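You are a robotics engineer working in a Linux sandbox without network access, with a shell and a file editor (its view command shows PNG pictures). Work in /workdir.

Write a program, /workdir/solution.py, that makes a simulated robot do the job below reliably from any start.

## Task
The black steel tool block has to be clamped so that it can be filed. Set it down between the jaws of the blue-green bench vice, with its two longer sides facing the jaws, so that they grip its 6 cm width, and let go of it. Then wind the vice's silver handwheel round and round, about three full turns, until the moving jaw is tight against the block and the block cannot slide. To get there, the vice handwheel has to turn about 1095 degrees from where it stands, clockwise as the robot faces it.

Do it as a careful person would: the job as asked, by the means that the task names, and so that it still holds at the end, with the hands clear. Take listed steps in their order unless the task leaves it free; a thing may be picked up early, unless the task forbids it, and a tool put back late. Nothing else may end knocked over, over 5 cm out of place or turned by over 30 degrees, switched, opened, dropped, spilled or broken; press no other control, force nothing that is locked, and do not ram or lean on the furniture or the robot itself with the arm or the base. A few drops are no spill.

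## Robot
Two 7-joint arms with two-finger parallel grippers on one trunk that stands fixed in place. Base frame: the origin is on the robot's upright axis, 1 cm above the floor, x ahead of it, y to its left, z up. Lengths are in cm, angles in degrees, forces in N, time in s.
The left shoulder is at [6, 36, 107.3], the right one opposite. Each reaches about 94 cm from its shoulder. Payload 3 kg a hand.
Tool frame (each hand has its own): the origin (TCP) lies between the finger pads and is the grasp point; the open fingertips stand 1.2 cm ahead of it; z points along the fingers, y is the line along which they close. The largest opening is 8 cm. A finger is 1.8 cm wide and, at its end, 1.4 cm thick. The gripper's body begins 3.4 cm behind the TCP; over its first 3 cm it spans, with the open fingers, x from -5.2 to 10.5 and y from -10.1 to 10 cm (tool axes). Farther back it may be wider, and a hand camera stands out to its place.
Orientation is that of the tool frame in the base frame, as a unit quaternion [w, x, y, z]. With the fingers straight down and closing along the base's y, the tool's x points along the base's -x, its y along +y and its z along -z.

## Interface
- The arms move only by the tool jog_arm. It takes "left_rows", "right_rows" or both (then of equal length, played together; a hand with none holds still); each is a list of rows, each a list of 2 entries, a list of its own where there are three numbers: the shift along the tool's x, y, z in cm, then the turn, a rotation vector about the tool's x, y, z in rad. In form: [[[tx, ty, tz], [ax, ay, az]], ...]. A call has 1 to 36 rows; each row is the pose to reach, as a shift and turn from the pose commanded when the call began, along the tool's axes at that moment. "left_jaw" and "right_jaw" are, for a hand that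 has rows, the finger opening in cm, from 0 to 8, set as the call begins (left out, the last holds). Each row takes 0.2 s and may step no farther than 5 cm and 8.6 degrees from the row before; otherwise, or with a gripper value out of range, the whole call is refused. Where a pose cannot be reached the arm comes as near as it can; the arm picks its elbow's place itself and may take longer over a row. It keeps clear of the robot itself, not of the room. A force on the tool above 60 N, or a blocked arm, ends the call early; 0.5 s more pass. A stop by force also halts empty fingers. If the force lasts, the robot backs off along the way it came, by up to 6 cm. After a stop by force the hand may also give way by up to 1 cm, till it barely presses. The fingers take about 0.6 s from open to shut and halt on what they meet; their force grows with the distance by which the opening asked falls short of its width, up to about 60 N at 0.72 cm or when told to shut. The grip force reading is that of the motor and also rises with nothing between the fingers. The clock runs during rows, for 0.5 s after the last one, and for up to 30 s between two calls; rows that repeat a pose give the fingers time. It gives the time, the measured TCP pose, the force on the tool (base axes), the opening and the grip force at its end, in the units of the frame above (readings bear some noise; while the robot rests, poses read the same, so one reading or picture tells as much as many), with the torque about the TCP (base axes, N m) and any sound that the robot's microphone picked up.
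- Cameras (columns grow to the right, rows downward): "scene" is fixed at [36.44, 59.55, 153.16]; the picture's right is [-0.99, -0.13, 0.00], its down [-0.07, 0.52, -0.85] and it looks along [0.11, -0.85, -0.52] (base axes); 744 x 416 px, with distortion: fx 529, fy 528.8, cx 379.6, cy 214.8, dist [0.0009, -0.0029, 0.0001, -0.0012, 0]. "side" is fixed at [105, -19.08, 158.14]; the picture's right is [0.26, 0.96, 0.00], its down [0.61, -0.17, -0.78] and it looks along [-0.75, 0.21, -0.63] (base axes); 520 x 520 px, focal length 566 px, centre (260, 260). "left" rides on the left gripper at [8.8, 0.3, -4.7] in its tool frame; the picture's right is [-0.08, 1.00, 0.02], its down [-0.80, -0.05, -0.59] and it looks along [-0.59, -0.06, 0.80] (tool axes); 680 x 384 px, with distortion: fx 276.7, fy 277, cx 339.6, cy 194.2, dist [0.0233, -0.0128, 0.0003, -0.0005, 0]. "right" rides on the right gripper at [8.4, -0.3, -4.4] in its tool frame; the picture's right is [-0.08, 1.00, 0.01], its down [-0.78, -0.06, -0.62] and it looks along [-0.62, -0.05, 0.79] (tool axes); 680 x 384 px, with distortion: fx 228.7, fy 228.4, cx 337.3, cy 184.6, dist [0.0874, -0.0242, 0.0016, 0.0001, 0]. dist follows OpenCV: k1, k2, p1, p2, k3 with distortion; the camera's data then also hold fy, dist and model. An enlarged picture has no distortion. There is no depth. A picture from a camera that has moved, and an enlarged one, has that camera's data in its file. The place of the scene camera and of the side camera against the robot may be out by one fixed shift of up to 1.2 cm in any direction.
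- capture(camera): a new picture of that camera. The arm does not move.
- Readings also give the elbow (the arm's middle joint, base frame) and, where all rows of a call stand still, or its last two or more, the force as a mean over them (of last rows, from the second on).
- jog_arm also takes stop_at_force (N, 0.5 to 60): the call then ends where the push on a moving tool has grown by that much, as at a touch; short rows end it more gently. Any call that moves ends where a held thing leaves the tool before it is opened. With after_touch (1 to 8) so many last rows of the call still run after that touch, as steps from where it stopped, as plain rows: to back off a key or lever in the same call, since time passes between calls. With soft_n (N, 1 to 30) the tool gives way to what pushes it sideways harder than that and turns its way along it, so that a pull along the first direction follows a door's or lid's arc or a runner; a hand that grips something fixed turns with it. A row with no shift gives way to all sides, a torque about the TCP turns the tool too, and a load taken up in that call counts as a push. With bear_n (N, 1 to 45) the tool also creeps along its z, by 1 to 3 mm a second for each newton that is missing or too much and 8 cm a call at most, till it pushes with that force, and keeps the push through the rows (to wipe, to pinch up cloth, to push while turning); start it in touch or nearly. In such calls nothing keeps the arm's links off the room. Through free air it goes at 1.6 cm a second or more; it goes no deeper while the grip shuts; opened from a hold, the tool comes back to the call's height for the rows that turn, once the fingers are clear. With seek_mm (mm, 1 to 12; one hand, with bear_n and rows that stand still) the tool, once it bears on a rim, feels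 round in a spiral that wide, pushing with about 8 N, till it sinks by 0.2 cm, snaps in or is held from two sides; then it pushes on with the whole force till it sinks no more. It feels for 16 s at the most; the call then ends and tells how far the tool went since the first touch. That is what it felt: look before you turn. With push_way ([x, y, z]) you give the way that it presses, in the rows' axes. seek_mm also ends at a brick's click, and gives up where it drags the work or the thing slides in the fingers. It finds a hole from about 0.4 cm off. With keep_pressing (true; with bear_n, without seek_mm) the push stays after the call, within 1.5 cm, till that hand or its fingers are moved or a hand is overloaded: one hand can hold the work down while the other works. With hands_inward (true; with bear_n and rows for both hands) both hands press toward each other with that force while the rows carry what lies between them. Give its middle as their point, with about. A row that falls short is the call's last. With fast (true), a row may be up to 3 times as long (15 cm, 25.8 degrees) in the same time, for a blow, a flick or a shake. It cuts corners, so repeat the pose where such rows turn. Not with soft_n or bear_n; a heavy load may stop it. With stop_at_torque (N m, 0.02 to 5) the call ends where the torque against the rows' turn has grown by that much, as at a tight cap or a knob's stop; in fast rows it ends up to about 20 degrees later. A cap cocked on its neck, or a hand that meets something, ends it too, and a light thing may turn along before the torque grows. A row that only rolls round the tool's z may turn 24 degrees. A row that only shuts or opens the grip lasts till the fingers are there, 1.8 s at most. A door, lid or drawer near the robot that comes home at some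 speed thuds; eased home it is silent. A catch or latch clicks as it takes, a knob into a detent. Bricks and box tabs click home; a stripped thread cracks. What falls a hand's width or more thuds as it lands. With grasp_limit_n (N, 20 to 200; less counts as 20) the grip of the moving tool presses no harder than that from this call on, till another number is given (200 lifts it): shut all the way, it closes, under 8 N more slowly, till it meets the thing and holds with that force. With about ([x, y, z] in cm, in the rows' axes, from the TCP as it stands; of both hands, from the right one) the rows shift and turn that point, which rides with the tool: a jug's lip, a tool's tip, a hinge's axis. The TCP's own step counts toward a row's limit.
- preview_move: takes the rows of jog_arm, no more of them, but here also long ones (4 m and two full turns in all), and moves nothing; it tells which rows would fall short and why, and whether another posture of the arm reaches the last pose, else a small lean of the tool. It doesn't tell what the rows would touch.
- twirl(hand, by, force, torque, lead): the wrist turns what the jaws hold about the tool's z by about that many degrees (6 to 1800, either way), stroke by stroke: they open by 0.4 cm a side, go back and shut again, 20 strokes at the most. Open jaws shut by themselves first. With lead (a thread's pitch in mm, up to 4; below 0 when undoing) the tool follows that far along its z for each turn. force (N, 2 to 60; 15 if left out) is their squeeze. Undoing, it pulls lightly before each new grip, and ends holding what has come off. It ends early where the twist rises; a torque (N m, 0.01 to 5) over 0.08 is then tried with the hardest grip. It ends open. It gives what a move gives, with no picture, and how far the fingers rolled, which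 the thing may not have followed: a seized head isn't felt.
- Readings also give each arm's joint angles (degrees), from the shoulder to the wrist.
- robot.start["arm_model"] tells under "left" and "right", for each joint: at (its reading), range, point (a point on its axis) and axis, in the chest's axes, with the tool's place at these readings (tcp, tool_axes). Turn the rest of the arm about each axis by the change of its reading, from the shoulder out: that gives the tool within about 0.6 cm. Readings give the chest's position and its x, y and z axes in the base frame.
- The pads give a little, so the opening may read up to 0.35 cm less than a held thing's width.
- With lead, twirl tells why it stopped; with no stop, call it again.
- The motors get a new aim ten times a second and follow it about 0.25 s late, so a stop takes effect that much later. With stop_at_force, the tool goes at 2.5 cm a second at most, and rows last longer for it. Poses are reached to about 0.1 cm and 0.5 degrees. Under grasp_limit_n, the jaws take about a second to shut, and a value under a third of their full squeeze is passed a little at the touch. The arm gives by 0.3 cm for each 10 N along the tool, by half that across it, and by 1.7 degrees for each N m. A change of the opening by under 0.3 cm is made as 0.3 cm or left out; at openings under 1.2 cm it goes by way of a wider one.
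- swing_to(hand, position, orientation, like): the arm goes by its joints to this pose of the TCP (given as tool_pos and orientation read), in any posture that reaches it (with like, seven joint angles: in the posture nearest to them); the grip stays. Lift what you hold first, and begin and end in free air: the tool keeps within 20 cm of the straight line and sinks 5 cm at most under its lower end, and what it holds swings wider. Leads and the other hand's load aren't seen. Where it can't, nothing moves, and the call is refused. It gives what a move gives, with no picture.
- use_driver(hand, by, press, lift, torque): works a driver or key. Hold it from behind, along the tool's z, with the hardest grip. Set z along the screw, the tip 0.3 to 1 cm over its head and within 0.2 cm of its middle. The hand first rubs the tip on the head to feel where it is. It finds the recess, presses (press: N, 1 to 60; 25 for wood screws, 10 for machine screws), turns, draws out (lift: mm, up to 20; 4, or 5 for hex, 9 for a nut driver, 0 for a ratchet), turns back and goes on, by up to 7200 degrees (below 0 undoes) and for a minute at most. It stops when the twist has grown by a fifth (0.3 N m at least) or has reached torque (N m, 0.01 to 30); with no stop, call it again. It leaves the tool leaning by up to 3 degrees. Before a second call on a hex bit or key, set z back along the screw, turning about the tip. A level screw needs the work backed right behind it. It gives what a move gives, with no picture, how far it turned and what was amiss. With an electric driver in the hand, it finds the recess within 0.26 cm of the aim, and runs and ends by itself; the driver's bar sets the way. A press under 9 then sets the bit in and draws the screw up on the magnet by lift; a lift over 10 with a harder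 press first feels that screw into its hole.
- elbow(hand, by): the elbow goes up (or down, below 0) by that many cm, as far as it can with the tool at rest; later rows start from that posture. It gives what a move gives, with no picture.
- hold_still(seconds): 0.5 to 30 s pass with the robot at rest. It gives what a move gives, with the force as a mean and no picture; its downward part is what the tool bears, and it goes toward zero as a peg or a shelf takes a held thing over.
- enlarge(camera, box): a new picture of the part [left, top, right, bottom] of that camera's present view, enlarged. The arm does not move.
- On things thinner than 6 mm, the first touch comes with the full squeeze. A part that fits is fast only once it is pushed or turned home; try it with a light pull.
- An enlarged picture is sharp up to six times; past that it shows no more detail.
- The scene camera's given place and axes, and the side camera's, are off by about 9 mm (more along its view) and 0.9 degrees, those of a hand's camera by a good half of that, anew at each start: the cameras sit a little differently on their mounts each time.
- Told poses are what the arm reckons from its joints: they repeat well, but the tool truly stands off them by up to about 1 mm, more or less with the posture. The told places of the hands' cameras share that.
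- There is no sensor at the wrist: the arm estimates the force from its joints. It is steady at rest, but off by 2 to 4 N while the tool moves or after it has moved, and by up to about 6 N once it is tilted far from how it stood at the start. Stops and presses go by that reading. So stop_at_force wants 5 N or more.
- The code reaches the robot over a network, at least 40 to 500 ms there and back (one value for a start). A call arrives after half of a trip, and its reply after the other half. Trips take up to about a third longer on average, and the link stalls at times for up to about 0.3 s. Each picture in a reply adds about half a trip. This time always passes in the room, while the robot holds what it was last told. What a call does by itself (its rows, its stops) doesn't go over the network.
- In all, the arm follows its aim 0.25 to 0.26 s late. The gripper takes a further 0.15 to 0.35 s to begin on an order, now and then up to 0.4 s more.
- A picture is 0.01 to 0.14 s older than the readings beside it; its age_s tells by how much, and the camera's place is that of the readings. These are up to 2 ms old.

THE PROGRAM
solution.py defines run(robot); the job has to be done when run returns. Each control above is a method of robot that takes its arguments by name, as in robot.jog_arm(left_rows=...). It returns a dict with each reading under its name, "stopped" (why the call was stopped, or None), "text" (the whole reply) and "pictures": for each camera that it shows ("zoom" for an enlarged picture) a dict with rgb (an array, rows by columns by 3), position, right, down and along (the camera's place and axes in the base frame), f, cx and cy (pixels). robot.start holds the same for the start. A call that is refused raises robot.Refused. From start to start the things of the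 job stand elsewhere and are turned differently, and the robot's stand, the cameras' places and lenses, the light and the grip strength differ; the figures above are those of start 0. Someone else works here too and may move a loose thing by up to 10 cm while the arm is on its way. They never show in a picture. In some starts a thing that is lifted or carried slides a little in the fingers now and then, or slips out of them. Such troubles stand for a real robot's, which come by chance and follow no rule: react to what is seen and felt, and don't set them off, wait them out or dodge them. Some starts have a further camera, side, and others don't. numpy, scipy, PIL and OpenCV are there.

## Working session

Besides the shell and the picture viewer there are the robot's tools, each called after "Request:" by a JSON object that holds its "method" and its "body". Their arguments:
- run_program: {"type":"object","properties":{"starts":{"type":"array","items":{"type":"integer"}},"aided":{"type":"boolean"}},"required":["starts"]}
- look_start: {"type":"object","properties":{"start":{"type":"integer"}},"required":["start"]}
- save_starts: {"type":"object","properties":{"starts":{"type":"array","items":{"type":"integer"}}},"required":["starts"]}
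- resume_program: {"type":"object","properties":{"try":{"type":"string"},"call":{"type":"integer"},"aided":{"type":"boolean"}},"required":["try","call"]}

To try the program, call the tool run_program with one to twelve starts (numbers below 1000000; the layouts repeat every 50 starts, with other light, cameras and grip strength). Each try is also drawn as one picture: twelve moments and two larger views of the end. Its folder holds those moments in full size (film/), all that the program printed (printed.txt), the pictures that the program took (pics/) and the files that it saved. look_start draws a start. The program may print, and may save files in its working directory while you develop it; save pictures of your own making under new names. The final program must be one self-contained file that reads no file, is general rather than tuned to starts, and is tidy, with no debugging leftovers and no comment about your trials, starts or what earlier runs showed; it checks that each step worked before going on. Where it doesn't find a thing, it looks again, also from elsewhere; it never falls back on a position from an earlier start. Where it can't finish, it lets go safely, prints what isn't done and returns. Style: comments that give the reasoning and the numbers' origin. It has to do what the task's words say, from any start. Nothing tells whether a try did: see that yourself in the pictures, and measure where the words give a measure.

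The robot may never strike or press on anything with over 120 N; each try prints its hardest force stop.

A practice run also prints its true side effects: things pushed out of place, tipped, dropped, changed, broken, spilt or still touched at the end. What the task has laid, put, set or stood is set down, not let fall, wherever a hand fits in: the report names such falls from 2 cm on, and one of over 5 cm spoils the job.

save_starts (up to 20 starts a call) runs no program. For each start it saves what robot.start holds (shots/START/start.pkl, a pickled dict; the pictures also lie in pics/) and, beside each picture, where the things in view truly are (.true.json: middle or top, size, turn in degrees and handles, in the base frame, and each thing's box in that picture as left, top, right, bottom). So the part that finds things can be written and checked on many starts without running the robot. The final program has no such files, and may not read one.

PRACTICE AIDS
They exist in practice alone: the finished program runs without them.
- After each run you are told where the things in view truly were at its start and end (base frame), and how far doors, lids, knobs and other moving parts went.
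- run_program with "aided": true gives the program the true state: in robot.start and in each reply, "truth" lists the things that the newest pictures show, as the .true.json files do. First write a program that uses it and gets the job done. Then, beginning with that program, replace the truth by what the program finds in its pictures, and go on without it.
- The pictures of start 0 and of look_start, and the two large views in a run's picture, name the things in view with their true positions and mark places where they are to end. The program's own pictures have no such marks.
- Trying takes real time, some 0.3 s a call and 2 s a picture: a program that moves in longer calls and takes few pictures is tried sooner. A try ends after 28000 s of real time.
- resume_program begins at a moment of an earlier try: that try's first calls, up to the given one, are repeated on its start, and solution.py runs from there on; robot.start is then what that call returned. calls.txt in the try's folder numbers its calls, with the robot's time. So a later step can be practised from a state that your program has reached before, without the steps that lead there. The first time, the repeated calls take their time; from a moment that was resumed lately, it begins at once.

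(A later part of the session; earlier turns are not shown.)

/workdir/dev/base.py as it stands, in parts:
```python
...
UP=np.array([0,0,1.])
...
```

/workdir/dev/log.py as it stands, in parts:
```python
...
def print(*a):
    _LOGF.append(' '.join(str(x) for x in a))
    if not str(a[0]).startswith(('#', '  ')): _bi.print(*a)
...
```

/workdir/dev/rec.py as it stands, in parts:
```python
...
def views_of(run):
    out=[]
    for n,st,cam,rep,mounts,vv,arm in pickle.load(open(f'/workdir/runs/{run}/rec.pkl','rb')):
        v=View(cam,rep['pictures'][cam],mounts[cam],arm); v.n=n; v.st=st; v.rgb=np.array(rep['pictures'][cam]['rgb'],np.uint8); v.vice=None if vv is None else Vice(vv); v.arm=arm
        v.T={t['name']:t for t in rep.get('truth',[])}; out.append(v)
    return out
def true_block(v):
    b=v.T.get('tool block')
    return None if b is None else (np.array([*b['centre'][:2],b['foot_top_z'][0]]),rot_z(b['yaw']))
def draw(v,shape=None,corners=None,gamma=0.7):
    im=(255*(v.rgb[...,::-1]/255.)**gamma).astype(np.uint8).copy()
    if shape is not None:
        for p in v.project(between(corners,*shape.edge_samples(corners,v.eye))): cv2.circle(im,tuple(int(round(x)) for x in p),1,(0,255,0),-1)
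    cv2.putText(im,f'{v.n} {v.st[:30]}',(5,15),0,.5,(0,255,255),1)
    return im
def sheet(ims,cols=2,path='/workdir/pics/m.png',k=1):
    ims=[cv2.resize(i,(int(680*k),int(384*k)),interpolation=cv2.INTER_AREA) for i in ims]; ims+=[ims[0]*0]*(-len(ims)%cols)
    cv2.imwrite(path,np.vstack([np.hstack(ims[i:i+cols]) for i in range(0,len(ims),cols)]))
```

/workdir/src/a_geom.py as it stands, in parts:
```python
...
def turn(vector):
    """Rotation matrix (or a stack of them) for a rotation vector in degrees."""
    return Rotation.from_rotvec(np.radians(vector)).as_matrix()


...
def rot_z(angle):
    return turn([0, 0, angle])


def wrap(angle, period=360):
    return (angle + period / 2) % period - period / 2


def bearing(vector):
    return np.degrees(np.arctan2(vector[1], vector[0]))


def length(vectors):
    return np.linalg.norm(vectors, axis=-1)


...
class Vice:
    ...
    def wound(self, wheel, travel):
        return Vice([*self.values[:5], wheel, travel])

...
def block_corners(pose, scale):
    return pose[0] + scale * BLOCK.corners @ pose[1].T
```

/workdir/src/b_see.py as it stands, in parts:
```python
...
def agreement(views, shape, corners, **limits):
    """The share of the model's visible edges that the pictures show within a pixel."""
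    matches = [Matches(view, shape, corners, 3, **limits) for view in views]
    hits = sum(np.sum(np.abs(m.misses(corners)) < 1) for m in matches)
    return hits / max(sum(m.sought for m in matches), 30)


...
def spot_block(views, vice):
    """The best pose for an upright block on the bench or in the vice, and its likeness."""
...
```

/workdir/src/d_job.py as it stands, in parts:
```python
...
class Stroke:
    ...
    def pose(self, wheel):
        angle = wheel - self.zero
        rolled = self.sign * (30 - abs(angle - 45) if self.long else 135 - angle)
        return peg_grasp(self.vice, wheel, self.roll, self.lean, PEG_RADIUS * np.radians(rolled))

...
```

```bash
cd /workdir && cat src/d_job.py
```

```text
# ------------------------------------------------------------------ the job

LIFT = JAW_TOP + 1.2  # the height over the bench at which the block's foot is carried
RESTING = [1, 1, 0.1, 0.2, 0.2, 8]  # how unsure a standing block's pose is: shifts, then turns
HANGING = [0.3, 0.3, 0.5, 3, 3, 3]  # the same for one in the fingers
OFF_WHEEL = 9  # so far from the screw's axis, the fingers are 3 cm clear of the peg's circle
PEG_GRIP = -18.4  # where the peg is held: the pads are wholly on it, the hand clears the wheel
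# Close views of the vice, as (swivel, pitch) of the hand. They differ in both, for only a turning
# hand tells its camera's mounting error from the vice's place.
SURVEY = ((-45, 0), (55, 0), (0, 25))
STIFFNESS = 30  # N for each cm that the arm gives
TIGHT = 43  # push on the peg that counts as tight: a firm hand, yet under the robot's 60 N stop


def boss_grasp(block, facet, pitch, scale):
    """The hand closing on two flats of the boss, with the fingertips 3 mm over the body. Held
    there, the fingers stay above the vice's jaws."""
    tip = 1.2 * np.cos(np.radians(pitch)) + 0.9 * abs(np.sin(np.radians(pitch)))
    foot, axes = block
    return (foot + (scale * BODY_TOP + 0.3 + tip) * axes[:, 2],
            axes @ hand_axes(22.5 + 45 * facet, pitch))


def peg_grasp(vice, wheel, roll, lean, offset=0.0):
    """The hand on the peg at this angle of the wheel. It leans off the screw's axis by `lean`,
    toward the side `roll` degrees clockwise from the top, and stands `offset` to that side.
    Its closing line is square to the screw, and its camera is on the side away from the wheel."""
    across = rot_x(wheel) @ (CRANK * UP) + rot_x(roll) @ (offset * UP)
    along = PEG_GRIP - 0.04 * max(lean - 45, 0)  # more lean brings the hand's body to the wheel
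    return (vice.at(across + [along, 0, SCREW_HEIGHT]),
            vice.axes @ rot_x(roll) @ hand_axes(0, lean - 90))


class Stroke:
    """The part of a turn that is cranked with one grip, from the angle `wheel` on.

    The peg is fixed in the wheel, so between the pads of a hand that doesn't turn it rolls along
    the pad that presses harder. Counted from the hand's side of the wheel, it changes pads 45
    degrees into each half turn. The hand rolls with it, or the two would wedge. Each half turn
    is cut into a stroke from -15 to 105 degrees (there and back) and one from 105 to 165, so
    that the peg never rolls more than 30 degrees, 5 mm, from the pads' middle.
    """

    def __init__(self, vice, wheel, roll, lean):
        self.vice, self.begin, self.roll, self.lean = vice, wheel, roll, lean
        half, into = divmod(wheel - roll + 15 + 12, 180)  # a rest of 12 degrees joins the next
        self.zero, self.sign, self.long = roll + 180 * half, (-1) ** int(half % 2), into < 120
        self.end = self.zero + (105 if self.long else 165)

    def pose(self, wheel):
        angle = wheel - self.zero
        rolled = self.sign * (30 - abs(angle - 45) if self.long else 135 - angle)
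        return peg_grasp(self.vice, wheel, self.roll, self.lean, PEG_RADIUS * np.radians(rolled))

    def heading(self, wheel):
        ahead = self.pose(wheel + 1)[0] - self.pose(wheel)[0]
        return ahead / length(ahead)

    def wheel_at(self, position):
        """The wheel's angle, told from where the hand truly is."""
        return min(np.arange(self.begin - 10, self.end + 20),
                   key=lambda wheel: length(self.pose(wheel)[0] - position))


class Job:
    def __init__(self, robot):
        self.robot = robot
        self.arms = [Arm(robot, hand) for hand in HANDS]
        self.mounts = {camera: np.zeros(6) for camera in robot.start["pictures"]}
        self.vice = None
        self.vice_views = []  # the pictures that the vice is fitted to
        self.wheel_views = []  # those of them taken since the wheel was last touched
        self.arm = None  # the arm at work
        self.set_down = True  # false while the block is carried, and after it has slipped out
        self.failed = []  # the plans that met with a setback; others are then preferred
        self.to_do = "the block is not in the vice, and the vice is not wound tight"

    def do(self):
        """Look where the block is and take the step that is then due, till the job is done.
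        After a setback this starts afresh from what is seen."""
        self.locate_vice()
        views, tight = self.vice_views, False
        for _ in range(12):
            block = self.locate_block(views)
            seated = self.is_seated(block) and self.set_down
            self.to_do = "the vice is not wound tight" if seated else "the block is not in the vice"
            if seated and tight:
                return
            try:
                if seated:
                    tight = self.wind()
                else:
                    self.load(block)
            except (Setback, self.robot.Refused) as setback:
                print(f"Looking again, since {setback}.")
            views = self.look_round()
        raise Setback("there were too many setbacks")

    # ---- looking

    def look(self, camera):
        picture = self.robot.capture(camera=camera)["pictures"][camera]
        return View(camera, picture, self.mounts[camera], self.arms[camera == "right"].reply)

    def look_round(self):
        return [self.look(camera) for camera in self.mounts]

    def look_at(self, target, swivel=0, pitch=15):
        """Take a close picture of a point of the vice frame with the hand at work."""
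        arm = self.arm
        arm.travel(arm.view_pose(self.vice.at(target), swivel, pitch, self.vice), self.vice, jaw=8)
        return self.look(arm.hand)

    def locate_vice(self):
        """Find the vice in the first pictures, or else after swivelling the hands in place."""
        start = self.robot.start
        views = [View(c, picture, self.mounts[c], start) for c, picture in start["pictures"].items()]
        self.vice = find_vice(views)
        for swivel in (-40, 80):
            if self.vice is None:
                for arm in self.arms:
                    arm.move((arm.pose[0] + [-4, 0, 2], rot_z(swivel) @ arm.pose[1]), stop_at_force=20)
                views += self.look_round()
                self.vice = find_vice(views)
        if self.vice is None:
            raise Setback("the vice was not found")
        self.vice_views, self.wheel_views = views, views.copy()
        self.vice = read_wheel_and_jaw(views, self.vice)

    def survey(self, target):
        """Take close views of a point of the vice, fit the vice and the camera anew, and give
        the views. One that can't be had is left out."""
        views = []
        for swivel, pitch in SURVEY:
            try:
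                view = self.look_at(target, swivel, pitch)
            except Setback:
                continue
            self.vice_views.append(view)
            self.wheel_views.append(view)
            self.vice = fit_vice(self.vice_views, self.vice, (14, 9, 6, 4, 3, 2))
            views.append(view)
        fixed = ~(PEG_CORNERS | SLIDING_CORNERS)
        views = [v for v in views if agreement([v], VICE, self.vice.corners(), part=fixed) > SEEN]
        if len(views) < 2:
            raise Setback(f"the {self.arm.hand} camera got no good views of the vice")
        self.arm.calibrated = True
        return views

    def locate_block(self, views):
        """Find the block in these pictures, or else from several places over the bench."""
        block, likeness = spot_block(views, self.vice)
        if likeness > 1:  # as good as a clear sight from two cameras
            return block
        for target, swivel in (((0, 3, 6), 40), ((-2, 16, 3), 0), ((-2, 28, 3), -40),
                               ((0, 3, 6), -30), ((8, 18, 3), 20), ((-4, 16, 3), 60)):
            arm = self.arm or self.arms[0]
            try:
                self.take_over(arm, [arm.view_pose(self.vice.at(target), swivel, 15, self.vice)])
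                if not arm.calibrated:
                    self.survey((-4, 0, 7))
                return self.confirm_block(self.look_at(target, swivel), block)
            except Setback:
                continue
        raise Setback("no upright block was seen on the bench or in the vice")

    def confirm_block(self, view, expected):
        """The block's pose in a close picture: near where it is expected, or else elsewhere."""
        guesses = [pose for pose in (expected, spot_block([view], self.vice)[0]) if pose is not None]
        poses = [fit_block(view, pose, self.vice, RESTING) for pose in guesses]
        shares = [block_agreement(view, pose, self.vice) for pose in poses]
        if max(shares, default=0) < SEEN:
            raise Setback("the block is not where it was")
        return poses[np.argmax(shares)]

    # ---- sharing the room between the arms

    def take_over(self, arm, poses):
        """Put an arm to work at these poses and round the vice: the other one makes room."""
        views = [arm.view_pose(self.vice.at((-7, 0, 8)), *angles, self.vice) for angles in SURVEY]
        postures = [arm.linkage.ease(pose, self.vice)[1] for pose in views + poses]
        self.park(self.arms[arm is self.arms[0]], *arm.linkage.balls(np.array(postures)))
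        self.arm = arm

    def park(self, arm, centres, radii):
        """Swing an idle arm about its shoulder, no farther than leaves 12 cm to these balls."""
        def gap(joints):
            own, own_radii = arm.linkage.balls(joints[None])
            return (length(centres[:, :, None] - own[0]) - radii[:, None] - own_radii).min()

        if gap(arm.reading("joint angles")) > 12:
            return
        options = []
        for outward, reach, height in grid(range(-30, 106, 15), (33, 45), (20, 35, 48)):
            yaw = arm.side * outward
            pose = arm.linkage.shoulder + rot_z(yaw) @ [reach, 0, height], hand_axes(yaw, 0)
            ease, joints = arm.linkage.ease(pose, self.vice)
            merit = min(2 * ease, gap(joints) / 12, hand_clearance(pose, self.vice) / 8, 1)
            options.append((merit - 0.002 * length(pose[0] - arm.pose[0]), pose))
        arm.travel(max(options, key=lambda option: option[0])[1], self.vice, step=4)

    # ---- putting the block into the vice

    def seat(self, flipped):
        """The block's pose in the middle of the gap, longer sides to the jaws."""
        vice = self.vice
        return vice.at((vice.travel / 2, 0, BED)), rot_z(vice.yaw + (-90 if flipped else 90))

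    def is_seated(self, block):
        """On the bed, wholly between the jaws, and so nearly square that they will align it."""
        x, y, z = self.vice.local(block[0])
        askew = wrap(bearing(block[1][:, 0]) - self.vice.yaw - 90, 180)
        return abs(x) < 1.4 and abs(y) < 1.3 and abs(z - BED) < 0.6 and abs(askew) < 8

    def load(self, block):
        """Bring the block from where it stands into the vice, and let go of it."""
        plan = arm, facet, pitch, flipped = self.plan_carry(block)
        ends = [boss_grasp(place, facet, pitch, self.vice.scale)
                for place in (block, self.seat(flipped))]
        place = self.vice.local(block[0])  # calibrating moves the block along with the vice
        home = None
        try:
            self.take_over(arm, ends + [raised(pose, LIFT) for pose in ends])
            if not arm.calibrated:
                self.survey((-4, 0, 7))
            block = self.pick_up((self.vice.at(place), block[1]), facet, pitch)
            home, self.set_down = arm.pose, False
            self.carry(block, flipped)
            home, self.set_down = None, True
        except Setback:
            self.failed.append(plan[:2])
            raise
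        finally:
            self.let_go(arm, home)

    def plan_carry(self, block):
        """Choose the arm, the boss's facet, the hand's pitch and the way round for the block
        that leave most to spare at both ends, with little lean and little turning."""
        vice, options = self.vice, []
        for arm, pitch in itertools.product(self.arms, (0, -12, 15, 30, 45)):
            def rate(place, facet):
                pose = boss_grasp(place, facet, pitch, vice.scale)
                low, joints = arm.linkage.ease(pose, vice)
                rise = (LIFT - vice.local(place[0])[2]) * vice.scale
                high = arm.linkage.ease(raised(pose, rise), vice)[0]
                return min(low, high, hand_clearance(pose, vice), 0.85), joints[6]

            picks = [rate(block, facet) for facet in range(8)]
            puts = [rate(self.seat(False), facet) for facet in range(8)]
            now = arm.reading("joint angles")[6]
            for facet, flipped in itertools.product(range(8), (False, True)):
                (pick_ease, begin), (put_ease, end) = picks[facet], puts[(facet + 4 * flipped) % 8]
                cost = 0.004 * abs(pitch) + 0.001 * abs(end - begin) + 0.0005 * abs(begin - now)
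                merit = min(pick_ease, put_ease) * (1 - cost + 0.2 * (arm is self.arm))
                merit *= 0.7 ** self.failed.count((arm, facet))
                options.append((merit, (arm, facet, pitch, flipped)))
        merit, plan = max(options, key=lambda option: option[0])
        if merit <= 0:
            raise Setback("neither arm reaches both the block and the vice")
        return plan

    def pick_up(self, block, facet, pitch):
        """Take the block by its boss and give its pose as gripped. It is looked at at each stage
        of the way down, since someone may move it meanwhile."""
        arm, scale = self.arm, self.vice.scale

        def look_again(leeway):
            foot, axes = self.confirm_block(self.look(arm.hand), block)
            askew = wrap(bearing(axes[:, 0]) - bearing(block[1][:, 0]), 180)
            if length(foot - block[0]) > leeway or abs(askew) > 10 * leeway:
                raise Setback("the block stands elsewhere now")
            return foot, rot_z(askew) @ block[1]

        arm.travel(raised(boss_grasp(block, facet, pitch, scale), LIFT), self.vice, jaw=8)
        block = look_again(2.5)
        # At 4 cm the fingertips are over the boss; they pass it with 1.3 cm to spare a side.
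        for height, step, leeway in ((4, 2.0, 1.0), (0, 0.5, 0.5)):
            if not arm.move(raised(boss_grasp(block, facet, pitch, scale), height), step,
                            jaw=BOSS_FLATS * scale + 2.6, stop_at_force=12):
                raise Setback("the hand was stopped on its way down to the block")
            block = look_again(leeway)
        arm.grip(0, grasp_limit_n=200)
        self.check_grip()
        return block

    def holds_block(self, arm):
        # The pads give by up to 0.35 cm; over the corners the boss is 0.3 cm wider.
        return abs(arm.reading("gripper_width") - BOSS_FLATS * self.vice.scale) < 0.45

    def check_grip(self):
        if not self.holds_block(self.arm):
            raise Setback("the block is not between the fingers")

    def carry(self, block, flipped):
        """Lift the gripped block, bring it over the gap and lower it till the bed bears it."""
        arm, vice = self.arm, self.vice
        seat = self.seat(flipped)

        def hand_for(goal):
            return goal[0] - goal[1] @ grip[1].T @ grip[0], goal[1] @ grip[1].T

        def held():
            position, axes = arm.measured
            return position + axes @ grip[0], axes @ grip[1]

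        def grip_on(pose):
            position, axes = arm.measured
            return (pose[0] - position) @ axes, axes.T @ pose[1]

        grip = grip_on(block)
        arm.move(raised(arm.pose, (LIFT - vice.local(block[0])[2]) * vice.scale), 1.5)
        self.check_grip()
        arm.travel(hand_for(raised(seat, (LIFT - BED) * vice.scale)), vice, step=2)
        self.check_grip()
        # The block may have slid in the fingers: see how it hangs, and aim with that.
        grip = grip_on(fit_block(self.look(arm.hand), held(), vice, HANGING))
        arm.move(hand_for(raised(seat, (LIFT - BED) * vice.scale)))
        self.check_grip()
        if arm.move(hand_for(raised(seat, 0.7)), 0.5, stop_at_force=9):
            arm.move(hand_for(raised(seat, -1)), 0.15, stop_at_force=9)
        self.check_grip()
        if held()[0][2] - seat[0][2] > 1.5:  # half the height of the jaws
            raise Setback("the block met something above the bed")

    def let_go(self, arm, home):
        """Open the hand and raise it. A block that isn't borne yet first goes back to where the
        hand took it (`home`)."""
        vice = self.vice
        if home is not None and self.holds_block(arm):
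            height = vice.at((0, 0, LIFT + BOSS_TOP))[2]
            arm.move(raised(arm.pose, height - arm.pose[0][2]))
            arm.move(raised(home, height - home[0][2]))
            arm.move(raised(home, -1), 0.3, stop_at_force=9)
        arm.grip(BOSS_FLATS * vice.scale + 2.6)
        rise = (LIFT + BOSS_TOP + 2 - vice.local(arm.pose[0])[2]) * vice.scale
        if rise > 0:
            arm.move(raised(arm.pose, rise))

    # ---- winding

    def wind(self):
        """Crank the handwheel till it is tight and let go. True if the moving jaw is then seen
        to stand at the block, so that it was the block that stopped it."""
        plan = arm, roll, lean = self.approach_wheel()
        self.wheel_views = []
        try:
            if not arm.move(peg_grasp(self.vice, self.vice.wheel, roll, lean), 0.5, stop_at_force=15):
                raise Setback("the hand was stopped on its way to the peg")
            self.crank(roll, lean)
        except Setback:
            self.failed.append(plan)
            raise
        finally:
            self.leave_wheel(roll)
        self.inspect_vice()
        return abs(self.vice.travel - SLACK) < PITCH / 3

    def leave_wheel(self, roll):
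        arm, side = self.arm, rot_x(roll) @ UP
        arm.move(arm.measured)  # take the push off first
        arm.grip(4.5)
        place = self.vice.local(arm.pose[0])
        way = (OFF_WHEEL - (place - SCREW_HEIGHT * UP) @ side) * side
        arm.move((self.vice.at(place + way), arm.pose[1]), 1.0)

    def inspect_vice(self):
        """See how wheel and jaw stand, and that the block is between the jaws."""
        views = self.survey((-10, 0, 8))
        self.vice = read_wheel_and_jaw(self.wheel_views, self.vice)
        if not self.is_seated(self.confirm_block(views[-1], self.seat(False))):
            raise Setback("the block has left its place between the jaws")

    def plan_winding(self):
        """Ways (arm, roll, lean) to hold the peg all round its circle, easiest first. From the
        top is best: a pad then pushes the peg squarely as the vice comes tight."""
        options = []
        for plan in itertools.product(self.arms, range(-120, 121, 30), (45, 30, 60)):
            arm, roll, lean = plan
            ease = min(arm.linkage.ease(peg_grasp(self.vice, wheel, roll, lean), self.vice)[0]
                       for wheel in range(0, 360, 60))
            cost = 0.003 * abs(roll) + 0.01 * abs(lean - 45)
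            options.append((ease * (1 - cost) * 0.7 ** self.failed.count(plan), plan))
        options.sort(key=lambda option: -option[0])
        return [plan for merit, plan in options if merit > 0]

    def approach_wheel(self):
        """Bring an open hand beside the wheel, in line with the peg, in the first way that the
        robot finds possible all round."""
        inspected = False
        for arm, roll, lean in self.plan_winding():
            def poses():
                wheel = self.vice.wheel
                offset = OFF_WHEEL - CRANK * np.cos(np.radians(wheel - roll))
                return [peg_grasp(self.vice, wheel, roll, lean, offset),
                        *[peg_grasp(self.vice, wheel + a, roll, lean) for a in range(0, 361, 30)]]

            if not inspected or arm is not self.arm:
                self.take_over(arm, poses()[::3])
                self.inspect_vice()
                inspected = True
            if not arm.can_follow(poses()):
                continue
            try:
                arm.travel(poses()[0], self.vice, step=2, jaw=4.5)
            except Setback:
                continue
            if arm.can_follow(poses()):  # asked again, now from the posture that it came to
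                return arm, roll, lean
        raise Setback("no hand can follow the handwheel's peg")

    def crank(self, roll, lean):
        """Wind briskly while the jaw runs free, and then by feel till the vice is tight."""
        vice = self.vice
        wheel = vice.wheel
        near = wheel + 360 * (SLACK - vice.travel - 0.06) / PITCH  # the jaw is seen to 0.6 mm
        while wheel < near + 240:
            stroke = Stroke(vice, wheel, roll, lean)
            if wheel < near - 12:
                self.grip_peg(stroke, 20)  # the lightest grip there is, for the pads brake the peg
                wheel = self.sweep(stroke, min(stroke.end, near))
            else:
                # Where no pad lies square to the peg's way, friction has to carry the push.
                squeeze = 22 + 18 * np.sin(np.radians(wheel + 30 - roll)) ** 2
                wheel, tight = self.press_on(stroke, self.grip_peg(stroke, squeeze))
                if tight:
                    return
        raise Setback("the handwheel did not come tight")

    def grip_peg(self, stroke, force):
        """Grip the peg anew for a stroke. Give the force that the arm read while it was free."""
        arm = self.arm
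        arm.follow([arm.measured], jaw=2 * PEG_RADIUS * self.vice.scale + 1.2)
        if not arm.move(stroke.pose(stroke.begin)):
            raise Setback("the hand did not get to its place on the peg")
        idle = arm.reading("force")
        arm.grip(0, grasp_limit_n=float(force))
        self.check_peg()
        return idle

    def check_peg(self):
        if abs(self.arm.reading("gripper_width") - 2 * PEG_RADIUS * self.vice.scale) > 0.4:
            raise Setback("the peg is not between the fingers")

    def sweep(self, stroke, end):
        """Crank to the angle `end` and give the angle reached. The arm gives by 0.5 cm under the
        pads' drag, so it aims 7 degrees beyond."""
        angles = np.linspace(stroke.begin, end + 7, int((end - stroke.begin) / 7) + 3)[1:]
        went = self.arm.follow([stroke.pose(wheel) for wheel in angles], stop_at_force=35)
        self.check_peg()
        wheel = stroke.wheel_at(self.arm.measured[0])
        if not went or wheel <= end - 12:
            raise Setback("the handwheel stuck before the jaw reached the block")
        return wheel

    def press_on(self, stroke, idle):
        """Push the peg on in small steps and read the force at rest, since a stop by force would
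        back the hand off and undo the wheel. Give the angle reached, and whether it is tight."""
        arm, wheel, push, across = self.arm, stroke.begin, 0, 0
        while wheel < stroke.end - 4 and push < TIGHT:
            heading = stroke.heading(wheel)
            step = np.clip((TIGHT + 2 - push) / STIFFNESS, 0.1, 0.3) * heading
            # Giving way to half of the force across the peg's way keeps that small.
            if not arm.move((arm.pose[0] + step + across / (2 * STIFFNESS), arm.pose[1])):
                raise Setback("the hand was stopped while it tightened")
            self.check_peg()
            wheel, felt = stroke.wheel_at(arm.measured[0]), arm.reading("force") - idle
            push = -felt @ heading
            across = felt + push * heading
        return wheel, push >= TIGHT


def run(robot):
    job = Job(robot)
    try:
        job.do()
        print("The block is clamped in the vice.")
    except (Setback, robot.Refused) as reason:
        print(f"Not done: {job.to_do}, because {reason}.")
```

```bash
cd /workdir && ls dev runs shots | head -120 && cat dev/log.py dev/ed.py dev/rec.py dev/t_blk.py
```

```text
dev:
base.py
cam.py
ed.py
exp_head.py
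fit0.py
kin.py
log.py
rec.py
t_blk.py
t_dims.py
t_kin.py
t_plan.py
t_see.py

runs:
003_start0
004_start0
005_start0
006_start0
007_start1
007_start2
007_start3
007_start31
007_start7
007_start9
008_start9
009_start9
010_start7
011_start7
012_start3
012_start7
012_start9
013_start2
013_start7
013_start9
014_start1
014_start17
014_start19
014_start31
014_start36
014_start7
015_start17

shots:
0
1
10
11
12
13
14
15
16
17
18
19
2
20
21
22
23
24
25
26
27
28
29
3
30
31
32
33
34
35
36
37
38
39
4
5
6
7
8
9


# ==== development wrapper (not part of the final program)
import pickle as _pk, sys as _sys
_run = run
import builtins as _bi
_LOGF = []
def print(*a):
    _LOGF.append(' '.join(str(x) for x in a))
    if not str(a[0]).startswith(('#', '  ')): _bi.print(*a)
class _Log:
    def __init__(s, r): s._r = r; s.start = r.start; s.Refused = r.Refused; s.rec = []; s.n = 0
    def __getattr__(s, name):
        def call(**k):
            out = getattr(s._r, name)(**k); s.n += 1
            f = _sys._getframe(1); st = []
            while f and len(st) < 4: st.append(f.f_code.co_name); f = f.f_back
            st = '<'.join(x for x in st if x not in ('follow', 'run', '<listcomp>', 'load', 'wind', 'do', 'g'))
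            job = _JOB[0]
            if name == 'jog_arm':
                h = 'left' if 'left_rows' in k else 'right'
                extra = [l for l in out['text'].split('\n') if not l.startswith(('left_', 'right_', 'chest', 't:')) and 'joints allow' not in l]
                print(f"#{s.n} t{out['t']} {st} {h[0]} n{len(k[h+'_rows'])} p{out[h+'_tool_pos']} F{out[h+'_force']} w{out[h+'_gripper_width']}/{out[h+'_gripper_force']} q{[round(a) for a in out[h+'_joint angles']]}", *extra)
            elif name == 'preview_move':
                if 'short' in out['text']: print(f"#{s.n} preview {st}", out['text'][:260])
            elif name == 'capture':
                T = {t['name']: t for t in out.get('truth', [])}; b = T.get('tool block', {})
                s.rec.append((s.n, st, k['camera'], out, {c: m.copy() for c, m in job.mounts.items()}, None if job.vice is None else job.vice.values.copy(), {x: y for x, y in job.arms[k['camera'] == 'right'].reply.items() if x != 'pictures'}))
                if k['camera'] in HANDS and T: print(f"#{s.n} capture {st} {k['camera']} TRUE block", b.get('centre'), b.get('yaw'), b.get('tilt'), 'wheel', T.get('vice handwheel', {}).get('now'))
            else: print(f"#{s.n} {name} {st}")
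            return out
        return call
_JOB = []
_ji = Job.__init__
def _init(self, robot): _ji(self, robot); _JOB.append(self)
Job.__init__ = _init
def _show(x):
    if isinstance(x, Vice): return np.round(x.values, 3).tolist()
    if isinstance(x, Arm): return x.hand
    if isinstance(x, np.ndarray) and x.shape == (3, 3): return f"yaw{bearing(x[:,0]):.1f} tilt{np.degrees(np.arccos(min(1,x[2,2]))):.1f}"
    if isinstance(x, (np.ndarray, float)): return np.round(x, 2).tolist()
    if isinstance(x, (list, tuple)): return [_show(y) for y in x[:4]]
    return x
def _trace(owner, name):
    f = owner[name] if isinstance(owner, dict) else getattr(owner, name)
    def g(*a, **k):
        r = f(*a, **k); print('   ', name, _show(r)); return r
    owner.__setitem__(name, g) if isinstance(owner, dict) else setattr(owner, name, g)
for _n in ('fit_vice', 'read_wheel_and_jaw', 'spot_block', 'fit_block', 'block_agreement'): _trace(globals(), _n)
for _n in ('plan_carry', 'plan_winding', 'approach_wheel', 'sweep', 'press_on'): _trace(Job, _n)
def run(robot):
    r = _Log(robot)
    try: _run(r)
    finally:
        _pk.dump(r.rec, open('rec.pkl', 'wb')); open('log.txt', 'w').write('\n'.join(_LOGF) + '\n')
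def edit(path,*pairs):
    s=open('/workdir/'+path).read()
    for a,b in zip(pairs[::2],pairs[1::2]):
        if isinstance(a,tuple):
            i=s.index(a[0]); j=s.index(a[1],i) if a[1] else len(s); s=s[:i]+b+s[j:]
        else:
            assert s.count(a)==1,(s.count(a),a); s=s.replace(a,b)
    open('/workdir/'+path,'w').write(s)
import sys,pickle,glob; sys.path.insert(0,'/workdir')
src=''.join(open(f'/workdir/src/{n}.py').read() for n in ('a_geom','b_see','c_arm','d_job')); exec(src)
def views_of(run):
    out=[]
    for n,st,cam,rep,mounts,vv,arm in pickle.load(open(f'/workdir/runs/{run}/rec.pkl','rb')):
        v=View(cam,rep['pictures'][cam],mounts[cam],arm); v.n=n; v.st=st; v.rgb=np.array(rep['pictures'][cam]['rgb'],np.uint8); v.vice=None if vv is None else Vice(vv); v.arm=arm
        v.T={t['name']:t for t in rep.get('truth',[])}; out.append(v)
    return out
def true_block(v):
    b=v.T.get('tool block')
    return None if b is None else (np.array([*b['centre'][:2],b['foot_top_z'][0]]),rot_z(b['yaw']))
def draw(v,shape=None,corners=None,gamma=0.7):
    im=(255*(v.rgb[...,::-1]/255.)**gamma).astype(np.uint8).copy()
    if shape is not None:
        for p in v.project(between(corners,*shape.edge_samples(corners,v.eye))): cv2.circle(im,tuple(int(round(x)) for x in p),1,(0,255,0),-1)
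    cv2.putText(im,f'{v.n} {v.st[:30]}',(5,15),0,.5,(0,255,255),1)
    return im
def sheet(ims,cols=2,path='/workdir/pics/m.png',k=1):
    ims=[cv2.resize(i,(int(680*k),int(384*k)),interpolation=cv2.INTER_AREA) for i in ims]; ims+=[ims[0]*0]*(-len(ims)%cols)
    cv2.imwrite(path,np.vstack([np.hstack(ims[i:i+cols]) for i in range(0,len(ims),cols)]))
exec(open('/workdir/dev/rec.py').read())
rng=np.random.default_rng(0)
S=[(5,3,3,2),(10,7,5,3,2),(16,11,7,5,3,2),(3,3,3,3,2)]
res=[]
for run in sys.argv[1:]:
    for v in [v for v in views_of(run) if v.camera in HANDS and 'pick_up' in v.st][:3]:
        b=true_block(v)
        if b is None: continue
        for k in range(4):
            g=(b[0]+np.r_[rng.normal(0,.35,2),0],rot_z(rng.normal(0,5))@b[1]); row=[]
            for r in S:
                f=fit_block(v,g,v.vice,RESTING,r); row.append(block_agreement(v,f,v.vice)>0.66 and length(f[0]-b[0])<.4)
            res.append(row)
print(len(res),np.mean(res,0))
```

```bash
cd /workdir && ls runs/014_start1 && cat runs/014_start1/printed.txt | head -40; cat runs/014_start1/log.txt | cut -c1-220 | head -80
```

```text
calls.txt
film
film.png
log.txt
pics
printed.txt
rec.pkl
solution.py
Looking again, since the block is not where it was.
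Looking again, since the block is not where it was.
Looking again, since the block is not where it was.
Looking again, since the block is not where it was.
Looking again, since the block is not where it was.
Looking again, since the block is not where it was.
Looking again, since the block is not where it was.
Looking again, since the block is not where it was.
Looking again, since the block is not where it was.
Looking again, since the block is not where it was.
Looking again, since the block is not where it was.
Not done: the vice is not wound tight, because there were too many setbacks.
    fit_vice [63.177, -20.092, 76.996, -3.121, 0.946, 0.0, 0.0]
    read_wheel_and_jaw [63.177, -20.092, 76.996, -3.121, 0.946, -0.271, -0.038]
    spot_block [[[54.5, -2.85, 77.0], 'yaw-32.0 tilt0.0'], np.float32(1.8105899)]
    plan_carry ['right', 1, 0, True]
#2 t14.8 travel<park<take_over l n5 p[44.93, 13.48, 127.25] F[1.8, 0.9, -0.5] w8.0/0.0 q[28, -19, 2, 109, 1, 90, -1]
#4 t18.3 travel<look_at<survey r n13 p[57.98, -20.77, 102.23] F[-0.7, -0.1, 0.6] w8.0/0.0 q[18, 2, -1, 124, 0, 54, -45]
#5 capture look<look_at<survey right TRUE block [54.0, -3.2, 80.6] 145.0 0 wheel 0.0
    fit_vice [62.65, -20.081, 77.787, -3.08, 0.933, -0.271, -0.038]
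#7 t22.8 travel<look_at<survey r n14 p[58.28, -18.39, 103.0] F[0.3, 0.1, 0.3] w8.0/0.1 q[20, 3, -2, 121, 0, 56, 57]
#8 capture look<look_at<survey right TRUE block [54.0, -3.2, 80.6] 145.0 0 wheel 0.0
    fit_vice [62.549, -20.214, 77.945, -3.423, 0.93, -0.271, -0.038]
#10 t26.9 travel<look_at<survey r n11 p[64.87, -17.27, 101.96] F[-1.7, -1.1, 0.5] w8.0/0.1 q[15, 32, 3, 78, -1, 95, 1]
#11 capture look<look_at<survey right TRUE block [54.0, -3.2, 80.6] 145.0 0 wheel 0.0
    fit_vice [62.551, -20.223, 77.704, -3.392, 0.93, -0.271, -0.038]
#13 t30.3 travel<pick_up r n8 p[54.05, -3.16, 92.45] F[-0.3, -1.8, -1.3] w8.0/0.0 q[24, 17, 11, 120, -5, 44, 2]
#14 capture look<look_again<pick_up right TRUE block [54.0, -3.2, 80.6] 145.0 0 wheel 0.0
    spot_block [[[53.99, -3.58, 77.7], 'yaw140.0 tilt0.0'], np.float32(0.76443464)]
    fit_block [[54.01, -3.24, 77.69], 'yaw-34.8 tilt0.1']
    fit_block [[54.01, -3.24, 77.69], 'yaw145.2 tilt0.1']
    block_agreement 0.84
    block_agreement 0.84
#15 t33.9 move<pick_up r n4 p[53.95, -3.2, 86.45] F[-0.2, 0.5, 1.3] w5.7/0.2 q[25, 23, 10, 121, -6, 37, 6]
#16 capture look<look_again<pick_up right TRUE block [54.0, -3.2, 80.6] 145.0 0 wheel 0.0
    spot_block [[[54.11, -3.8, 77.7], 'yaw136.0 tilt0.0'], np.float32(0.7124488)]
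    fit_block [[53.98, -3.22, 77.76], 'yaw-34.9 tilt0.1']
    fit_block [[53.98, -3.22, 77.76], 'yaw145.1 tilt0.1']
    block_agreement 0.87
    block_agreement 0.87
#17 t36.6 move<pick_up r n8 p[53.94, -3.17, 82.51] F[-0.9, -1.2, 1.1] w5.7/0.0 q[26, 28, 9, 120, -8, 32, 7]
#18 capture look<look_again<pick_up right TRUE block [54.0, -3.2, 80.6] 145.0 0 wheel 0.0
    spot_block [[[59.12, -0.62, 77.7], 'yaw176.0 tilt0.0'], np.float32(0.5260103)]
    fit_block [[53.96, -3.22, 77.82], 'yaw-34.7 tilt0.1']
    fit_block [[59.11, -0.44, 77.75], 'yaw178.6 tilt0.0']
    block_agreement 0.81
    block_agreement 0.39
#19 t38.8 grip<pick_up r n1 p[53.93, -3.18, 82.53] F[-5.9, -0.6, 13.5] w3.06/49.3 q[25, 28, 9, 120, -8, 32, 7]
#20 t40.9 move<carry r n7 p[53.93, -3.27, 91.73] F[-1.4, 1.6, -12.1] w3.07/53.5 q[24, 17, 11, 120, -5, 43, 5]
#22 t44.0 travel<carry r n11 p[62.52, -20.23, 91.67] F[-0.7, -0.1, -12.0] w3.07/52.8 q[18, 18, -2, 119, 1, 43, 41]
#23 capture look<carry right TRUE block [62.5, -20.2, 89.8] 87.0 0 wheel 0.0
    fit_block [[62.54, -20.22, 87.01], 'yaw-93.5 tilt0.1']
#24 t45.2 move<carry r n1 p[62.5, -20.31, 91.63] F[0.7, 1.0, -11.7] w3.07/53.1 q[18, 18, -2, 119, 1, 43, 40]
#25 t47.3 move<carry r n7 p[62.5, -20.28, 88.26] F[0.7, -0.3, -9.9] w3.07/52.5 q[18, 22, -2, 119, 2, 39, 40]
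#26 t49.5 move<carry r n12 p[62.49, -20.23, 87.66] F[0.3, 0.6, -9.4] w3.07/53.3 q[18, 22, -2, 120, 2, 38, 40] stopped in row 7 (right hand): the force on the tool changed by as much as was asked; the commanded pose now l
#27 t50.7 grip<let_go r n1 p[62.51, -20.22, 87.68] F[-0.6, 1.5, -0.1] w5.67/0.1 q[18, 22, -2, 119, 2, 38, 40]
#28 t52.2 move<let_go r n4 p[62.46, -20.25, 94.44] F[-0.8, -0.1, -0.2] w5.67/0.0 q[18, 15, -2, 118, 1, 47, 41]
#30 capture look<look_round right TRUE block [62.6, -20.2, 85.8] 87.0 0 wheel 0.0
#31 capture look<look_round left TRUE block [62.6, -20.2, 85.8] 87.0 0 wheel 0.0
    spot_block [[[62.8, -20.25, 82.91], 'yaw-96.0 tilt0.0'], np.float32(1.3229463)]
    plan_winding [['left', 0, 45], ['left', 30, 45], ['left', 0, 60], ['left', 60, 45]]
#34 t58.1 travel<park<take_over r n14 p[37.91, -44.63, 127.4] F[-2.2, 0.5, -0.3] w5.67/0.0 q[10, -41, -15, 124, -10, 95, 12]
#36 t62.2 travel<look_at<survey l n15 p[52.79, -17.14, 103.09] F[1.5, -1.6, 0.7] w8.0/0.1 q[39, 31, 13, 81, -7, 69, -42]
#37 capture look<look_at<survey<inspect_vice left TRUE block [62.6, -20.2, 85.8] 87.0 0 wheel 0.0
    fit_vice [62.55, -20.223, 77.71, -3.411, 0.929, -0.271, -0.038]
#39 t67.0 travel<look_at<survey l n14 p[50.68, -20.5, 103.09] F[2.8, -0.4, 0.0] w8.0/0.1 q[52, 33, -1, 77, 1, 70, 57]
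#40 capture look<look_at<survey<inspect_vice left TRUE block [62.6, -20.2, 85.8] 87.0 0 wheel 0.0
    fit_vice [62.547, -20.218, 77.709, -3.426, 0.929, -0.271, -0.038]
#42 t71.0 travel<look_at<survey l n10 p[53.15, -20.49, 103.2] F[1.0, -0.3, 1.4] w8.0/0.0 q[46, 50, 7, 48, -5, 93, 2]
#43 capture look<look_at<survey<inspect_vice left TRUE block [62.6, -20.2, 85.8] 87.0 0 wheel 0.0
    fit_vice [62.545, -20.217, 77.702, -3.4, 0.929, -0.271, -0.038]
    read_wheel_and_jaw [62.545, -20.217, 77.702, -3.4, 0.929, -0.479, -0.029]
    spot_block [[[63.88, -25.69, 82.9], 'yaw44.0 tilt0.0'], np.float32(0.74420047)]
    fit_block [[62.72, -20.29, 82.91], 'yaw83.1 tilt0.0']
    fit_block [[62.73, -24.83, 82.9], 'yaw42.9 tilt0.0']
    block_agreement 0.52
    block_agreement 0.37
Looking again, since the block is not where it was.
#45 capture look<look_round right TRUE block [62.6, -20.2, 85.8] 87.0 0 wheel 0.0
#46 capture look<look_round left TRUE block [62.6, -20.2, 85.8] 87.0 0 wheel 0.0
    spot_block [[[62.54, -20.45, 82.9], 'yaw88.0 tilt0.0'], np.float32(1.3454878)]
    plan_winding [['left', 0, 45], ['left', 30, 45], ['left', 0, 60], ['left', 60, 45]]
#49 t103.5 travel<look_at<survey l n8 p[52.8, -17.15, 103.1] F[0.7, -1.8, -0.7] w8.0/0.0 q[39, 31, 12, 81, -6, 69, -43]
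#50 capture look<look_at<survey<inspect_vice left TRUE block [62.6, -20.2, 85.8] 87.0 0 wheel 0.0
    fit_vice [62.542, -20.218, 77.704, -3.407, 0.929, -0.479, -0.029]
#52 t108.4 travel<look_at<survey l n14 p[50.63, -20.49, 103.09] F[1.3, 0.7, 1.8] w8.0/0.1 q[53, 33, -2, 77, 1, 70, 56]
#53 capture look<look_at<survey<inspect_vice left TRUE block [62.6, -20.2, 85.8] 87.0 0 wheel 0.0
    fit_vice [62.542, -20.213, 77.706, -3.404, 0.929, -0.479, -0.029]
#55 t112.7 travel<look_at<survey l n10 p[53.11, -20.48, 103.23] F[0.2, -0.3, -0.1] w8.0/0.0 q[47, 50, 7, 48, -4, 93, 2]
#56 capture look<look_at<survey<inspect_vice left TRUE block [62.6, -20.2, 85.8] 87.0 0 wheel 0.0
    fit_vice [62.541, -20.213, 77.711, -3.401, 0.928, -0.479, -0.029]
    read_wheel_and_jaw [62.541, -20.213, 77.711, -3.401, 0.928, -0.536, -0.025]
```

```bash
cd /workdir && cat > dev/t_blk.py <<'EOF'
exec(open('/workdir/dev/rec.py').read())
rng=np.random.default_rng(0)
def fb(views,pose,vice,spread,reaches):
    boss = vice.scale * (BODY_TOP + BOSS_TOP) / 2 * UP
    def moved(change):
        axes = turn(change[3:]) @ pose[1]
        return pose[0] + change[:3] + (pose[1] - axes) @ boss, axes
    return moved(fit(views, BLOCK, lambda change: block_corners(moved(change), vice.scale), np.zeros(6), spread, reaches, vice=vice))
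S=[(3,3,3,3,2),(5,3,3,2),(16,11,7,5,3,2)]
ims=[]
for run in sys.argv[1:]:
    vs=[v for v in views_of(run) if v.camera in HANDS and 'inspect_vice' in v.st]
    for grp in (vs[:3],vs[-3:]):
        if len(grp)<3: continue
        vice=grp[-1].vice
        for v in grp: v.mount=grp[-1].mount
        b=true_block(grp[-1])
        w=grp[-1].T['vice handwheel']['now']
        vice=vice.wound(w,abs(w)/360*PITCH)
        b=(np.r_[b[0][:2],vice.at((0,0,BED))[2]],b[1])
        t=fb(grp,b,vice,RESTING,(3,2))
        print(run,w,'true agr',[round(agreement([v],BLOCK,block_corners(t,vice.scale),vice=vice),2) for v in grp], round(agreement(grp,BLOCK,block_corners(t,vice.scale),vice=vice),2))
        sp,l=spot_block(grp,vice); print('   spot',np.round(sp[0]-b[0],2),round(wrap(bearing(sp[1][:,0])-bearing(b[1][:,0]),180),1),round(float(l),2))
        for r in S:
            row=[]
            rng=np.random.default_rng(0)
            for k in range(5):
                g=(b[0]+np.r_[rng.normal(0,.25,2),0],rot_z(rng.normal(0,3))@b[1]) if k else sp
                f=fb(grp,g,vice,RESTING,r); row.append((round(agreement(grp,BLOCK,block_corners(f,vice.scale),vice=vice),2),round(float(length(f[0]-b[0])),2)))
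            print('   ',r,[(float(a),c) for a,c in row])
        if len(ims)<6: ims+=[draw(v,BLOCK,block_corners(t,vice.scale)) for v in grp]
sheet(ims)
EOF
OMP_NUM_THREADS=1 python3 dev/t_blk.py 014_start1 014_start7 014_start17 014_start19 014_start31 014_start36 013_start2 013_start9
```

```text
014_start1 0.0 true agr [np.float64(0.73), np.float64(0.76), np.float64(0.75)] 0.75
   spot [0.55 0.61 0.  ] 17.0 1.2
    (3, 3, 3, 3, 2) [(0.36, 0.68), (0.75, 0.06), (0.75, 0.06), (0.75, 0.06), (0.75, 0.06)]
    (5, 3, 3, 2) [(0.35, 0.74), (0.74, 0.06), (0.75, 0.06), (0.75, 0.06), (0.75, 0.06)]
    (16, 11, 7, 5, 3, 2) [(0.35, 0.75), (0.75, 0.06), (0.75, 0.06), (0.75, 0.06), (0.75, 0.06)]
014_start1 0.0 true agr [np.float64(0.79), np.float64(0.76), np.float64(0.75)] 0.77
   spot [0.52 0.48 0.  ] 17.0 1.18
    (3, 3, 3, 3, 2) [(0.37, 0.62), (0.77, 0.05), (0.77, 0.05), (0.77, 0.05), (0.77, 0.05)]
    (5, 3, 3, 2) [(0.36, 0.73), (0.77, 0.05), (0.77, 0.05), (0.77, 0.05), (0.77, 0.05)]
    (16, 11, 7, 5, 3, 2) [(0.37, 0.76), (0.77, 0.04), (0.77, 0.04), (0.77, 0.04), (0.77, 0.04)]
014_start7 1098.9 true agr [np.float64(0.37), np.float64(0.41), np.float64(0.75)] 0.51
   spot [  7.48 -17.5   -6.01] -77.0 0.76
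    (3, 3, 3, 3, 2) [(0.0, 19.95), (0.51, 0.52), (0.53, 0.71), (0.49, 0.28), (0.7, 0.95)]
    (5, 3, 3, 2) [(0.0, 19.95), (0.71, 0.91), (0.7, 0.88), (0.52, 0.42), (0.71, 0.96)]
    (16, 11, 7, 5, 3, 2) [(0.0, 19.95), (0.69, 0.96), (0.69, 0.95), (0.7, 0.95), (0.7, 0.95)]
014_start7 1098.9 true agr [np.float64(0.4), np.float64(0.71), np.float64(0.81)] 0.63
   spot [  7.48 -17.49  -6.01] -77.0 0.67
    (3, 3, 3, 3, 2) [(0.0, 19.95), (0.63, 0.13), (0.64, 0.14), (0.64, 0.14), (0.63, 0.13)]
    (5, 3, 3, 2) [(0.0, 19.95), (0.64, 0.14), (0.64, 0.14), (0.63, 0.13), (0.65, 0.13)]
    (16, 11, 7, 5, 3, 2) [(0.0, 19.95), (0.64, 0.16), (0.64, 0.16), (0.65, 0.15), (0.65, 0.16)]
014_start17 -0.0 true agr [np.float64(0.79), np.float64(0.79), np.float64(0.82)] 0.8
   spot [-0.09  0.01  0.  ] -1.0 1.29
    (3, 3, 3, 3, 2) [(0.8, 0.08), (0.8, 0.08), (0.8, 0.08), (0.81, 0.07), (0.8, 0.08)]
    (5, 3, 3, 2) [(0.8, 0.08), (0.8, 0.08), (0.8, 0.08), (0.8, 0.08), (0.8, 0.08)]
    (16, 11, 7, 5, 3, 2) [(0.8, 0.08), (0.8, 0.08), (0.8, 0.08), (0.8, 0.08), (0.8, 0.08)]
014_start17 1101.5 true agr [np.float64(0.75), np.float64(0.83), np.float64(0.76)] 0.78
   spot [-0.04 -0.24  0.  ] -1.0 1.33
    (3, 3, 3, 3, 2) [(0.78, 0.09), (0.78, 0.09), (0.78, 0.09), (0.35, 0.46), (0.78, 0.09)]
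    (5, 3, 3, 2) [(0.78, 0.09), (0.78, 0.09), (0.78, 0.09), (0.78, 0.09), (0.78, 0.09)]
    (16, 11, 7, 5, 3, 2) [(0.78, 0.09), (0.78, 0.09), (0.78, 0.09), (0.78, 0.09), (0.78, 0.09)]
014_start19 -0.0 true agr [np.float64(0.75), np.float64(0.81), np.float64(0.83)] 0.8
   spot [0.68 0.61 0.  ] 20.0 1.22
    (3, 3, 3, 3, 2) [(0.39, 0.91), (0.8, 0.1), (0.8, 0.1), (0.8, 0.09), (0.8, 0.1)]
    (5, 3, 3, 2) [(0.41, 0.91), (0.8, 0.1), (0.8, 0.1), (0.8, 0.1), (0.8, 0.1)]
    (16, 11, 7, 5, 3, 2) [(0.4, 0.88), (0.79, 0.1), (0.79, 0.1), (0.8, 0.1), (0.8, 0.1)]
014_start19 1102.4 true agr [np.float64(0.75), np.float64(0.83), np.float64(0.77)] 0.78
   spot [0.52 0.41 0.  ] 12.0 1.21
    (3, 3, 3, 3, 2) [(0.47, 0.4), (0.78, 0.05), (0.78, 0.05), (0.78, 0.06), (0.78, 0.05)]
    (5, 3, 3, 2) [(0.44, 0.49), (0.78, 0.05), (0.78, 0.05), (0.78, 0.06), (0.78, 0.05)]
    (16, 11, 7, 5, 3, 2) [(0.79, 0.06), (0.79, 0.06), (0.78, 0.06), (0.78, 0.06), (0.78, 0.05)]
014_start31 0.0 true agr [np.float64(0.74), np.float64(0.76), np.float64(0.78)] 0.76
   spot [0.6  0.64 0.  ] 15.0 1.19
    (3, 3, 3, 3, 2) [(0.38, 0.74), (0.77, 0.16), (0.77, 0.16), (0.76, 0.16), (0.77, 0.16)]
    (5, 3, 3, 2) [(0.36, 0.69), (0.77, 0.16), (0.77, 0.16), (0.77, 0.16), (0.77, 0.16)]
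    (16, 11, 7, 5, 3, 2) [(0.41, 0.48), (0.77, 0.16), (0.77, 0.16), (0.77, 0.16), (0.77, 0.16)]
014_start31 1099.1 true agr [np.float64(0.68), np.float64(0.79), np.float64(0.83)] 0.76
   spot [0.64 0.69 0.  ] 16.0 1.18
    (3, 3, 3, 3, 2) [(0.33, 0.95), (0.77, 0.13), (0.77, 0.13), (0.76, 0.13), (0.75, 0.12)]
    (5, 3, 3, 2) [(0.33, 0.92), (0.77, 0.13), (0.77, 0.13), (0.76, 0.13), (0.77, 0.13)]
    (16, 11, 7, 5, 3, 2) [(0.43, 0.4), (0.77, 0.13), (0.77, 0.13), (0.77, 0.13), (0.77, 0.13)]
014_start36 0.0 true agr [np.float64(0.7), np.float64(0.77), np.float64(0.78)] 0.75
   spot [-0.08 -0.02  0.  ] -3.0 1.21
    (3, 3, 3, 3, 2) [(0.75, 0.03), (0.75, 0.03), (0.75, 0.03), (0.75, 0.03), (0.75, 0.03)]
    (5, 3, 3, 2) [(0.75, 0.03), (0.75, 0.03), (0.75, 0.03), (0.75, 0.03), (0.75, 0.03)]
    (16, 11, 7, 5, 3, 2) [(0.75, 0.03), (0.75, 0.03), (0.75, 0.03), (0.75, 0.03), (0.75, 0.03)]
014_start36 1101.3 true agr [np.float64(0.63), np.float64(0.76), np.float64(0.73)] 0.71
   spot [0.03 0.06 0.  ] -3.0 1.31
    (3, 3, 3, 3, 2) [(0.7, 0.18), (0.71, 0.18), (0.71, 0.18), (0.39, 0.33), (0.7, 0.18)]
    (5, 3, 3, 2) [(0.7, 0.18), (0.7, 0.18), (0.7, 0.18), (0.7, 0.18), (0.71, 0.18)]
    (16, 11, 7, 5, 3, 2) [(0.7, 0.18), (0.7, 0.18), (0.7, 0.18), (0.7, 0.18), (0.7, 0.18)]
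013_start2 0.0 true agr [np.float64(0.81), np.float64(0.69), np.float64(0.76)] 0.75
   spot [ 4.72 17.91 -6.02] -45.0 0.82
    (3, 3, 3, 3, 2) [(0.39, 19.08), (0.76, 0.08), (0.76, 0.08), (0.76, 0.08), (0.76, 0.08)]
    (5, 3, 3, 2) [(0.39, 19.03), (0.75, 0.08), (0.75, 0.08), (0.75, 0.08), (0.75, 0.08)]
    (16, 11, 7, 5, 3, 2) [(0.46, 20.27), (0.75, 0.08), (0.75, 0.08), (0.76, 0.08), (0.76, 0.08)]
013_start2 1099.1 true agr [np.float64(0.81), np.float64(0.64), np.float64(0.78)] 0.75
   spot [10.01 -5.43 -6.02] -88.0 0.6
    (3, 3, 3, 3, 2) [(0.38, 12.86), (0.75, 0.09), (0.75, 0.09), (0.75, 0.09), (0.75, 0.08)]
    (5, 3, 3, 2) [(0.37, 12.86), (0.75, 0.09), (0.75, 0.09), (0.75, 0.09), (0.75, 0.09)]
    (16, 11, 7, 5, 3, 2) [(0.37, 13.0), (0.75, 0.09), (0.75, 0.09), (0.74, 0.09), (0.75, 0.09)]
013_start9 -0.0 true agr [np.float64(0.75), np.float64(0.83), np.float64(0.7)] 0.76
   spot [ 0.13 -0.05  0.  ] -3.0 1.33
    (3, 3, 3, 3, 2) [(0.76, 0.09), (0.76, 0.09), (0.76, 0.09), (0.76, 0.09), (0.76, 0.09)]
    (5, 3, 3, 2) [(0.76, 0.09), (0.76, 0.09), (0.76, 0.09), (0.76, 0.09), (0.76, 0.09)]
    (16, 11, 7, 5, 3, 2) [(0.76, 0.09), (0.76, 0.09), (0.76, 0.09), (0.76, 0.09), (0.76, 0.09)]
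013_start9 1098.0 true agr [np.float64(0.78), np.float64(0.83), np.float64(0.73)] 0.78
   spot [-0.04  0.16  0.  ] -3.0 1.29
    (3, 3, 3, 3, 2) [(0.78, 0.1), (0.78, 0.1), (0.78, 0.1), (0.77, 0.1), (0.78, 0.1)]
    (5, 3, 3, 2) [(0.78, 0.1), (0.78, 0.1), (0.78, 0.1), (0.77, 0.1), (0.78, 0.1)]
    (16, 11, 7, 5, 3, 2) [(0.78, 0.1), (0.77, 0.1), (0.77, 0.1), (0.77, 0.1), (0.78, 0.1)]
```

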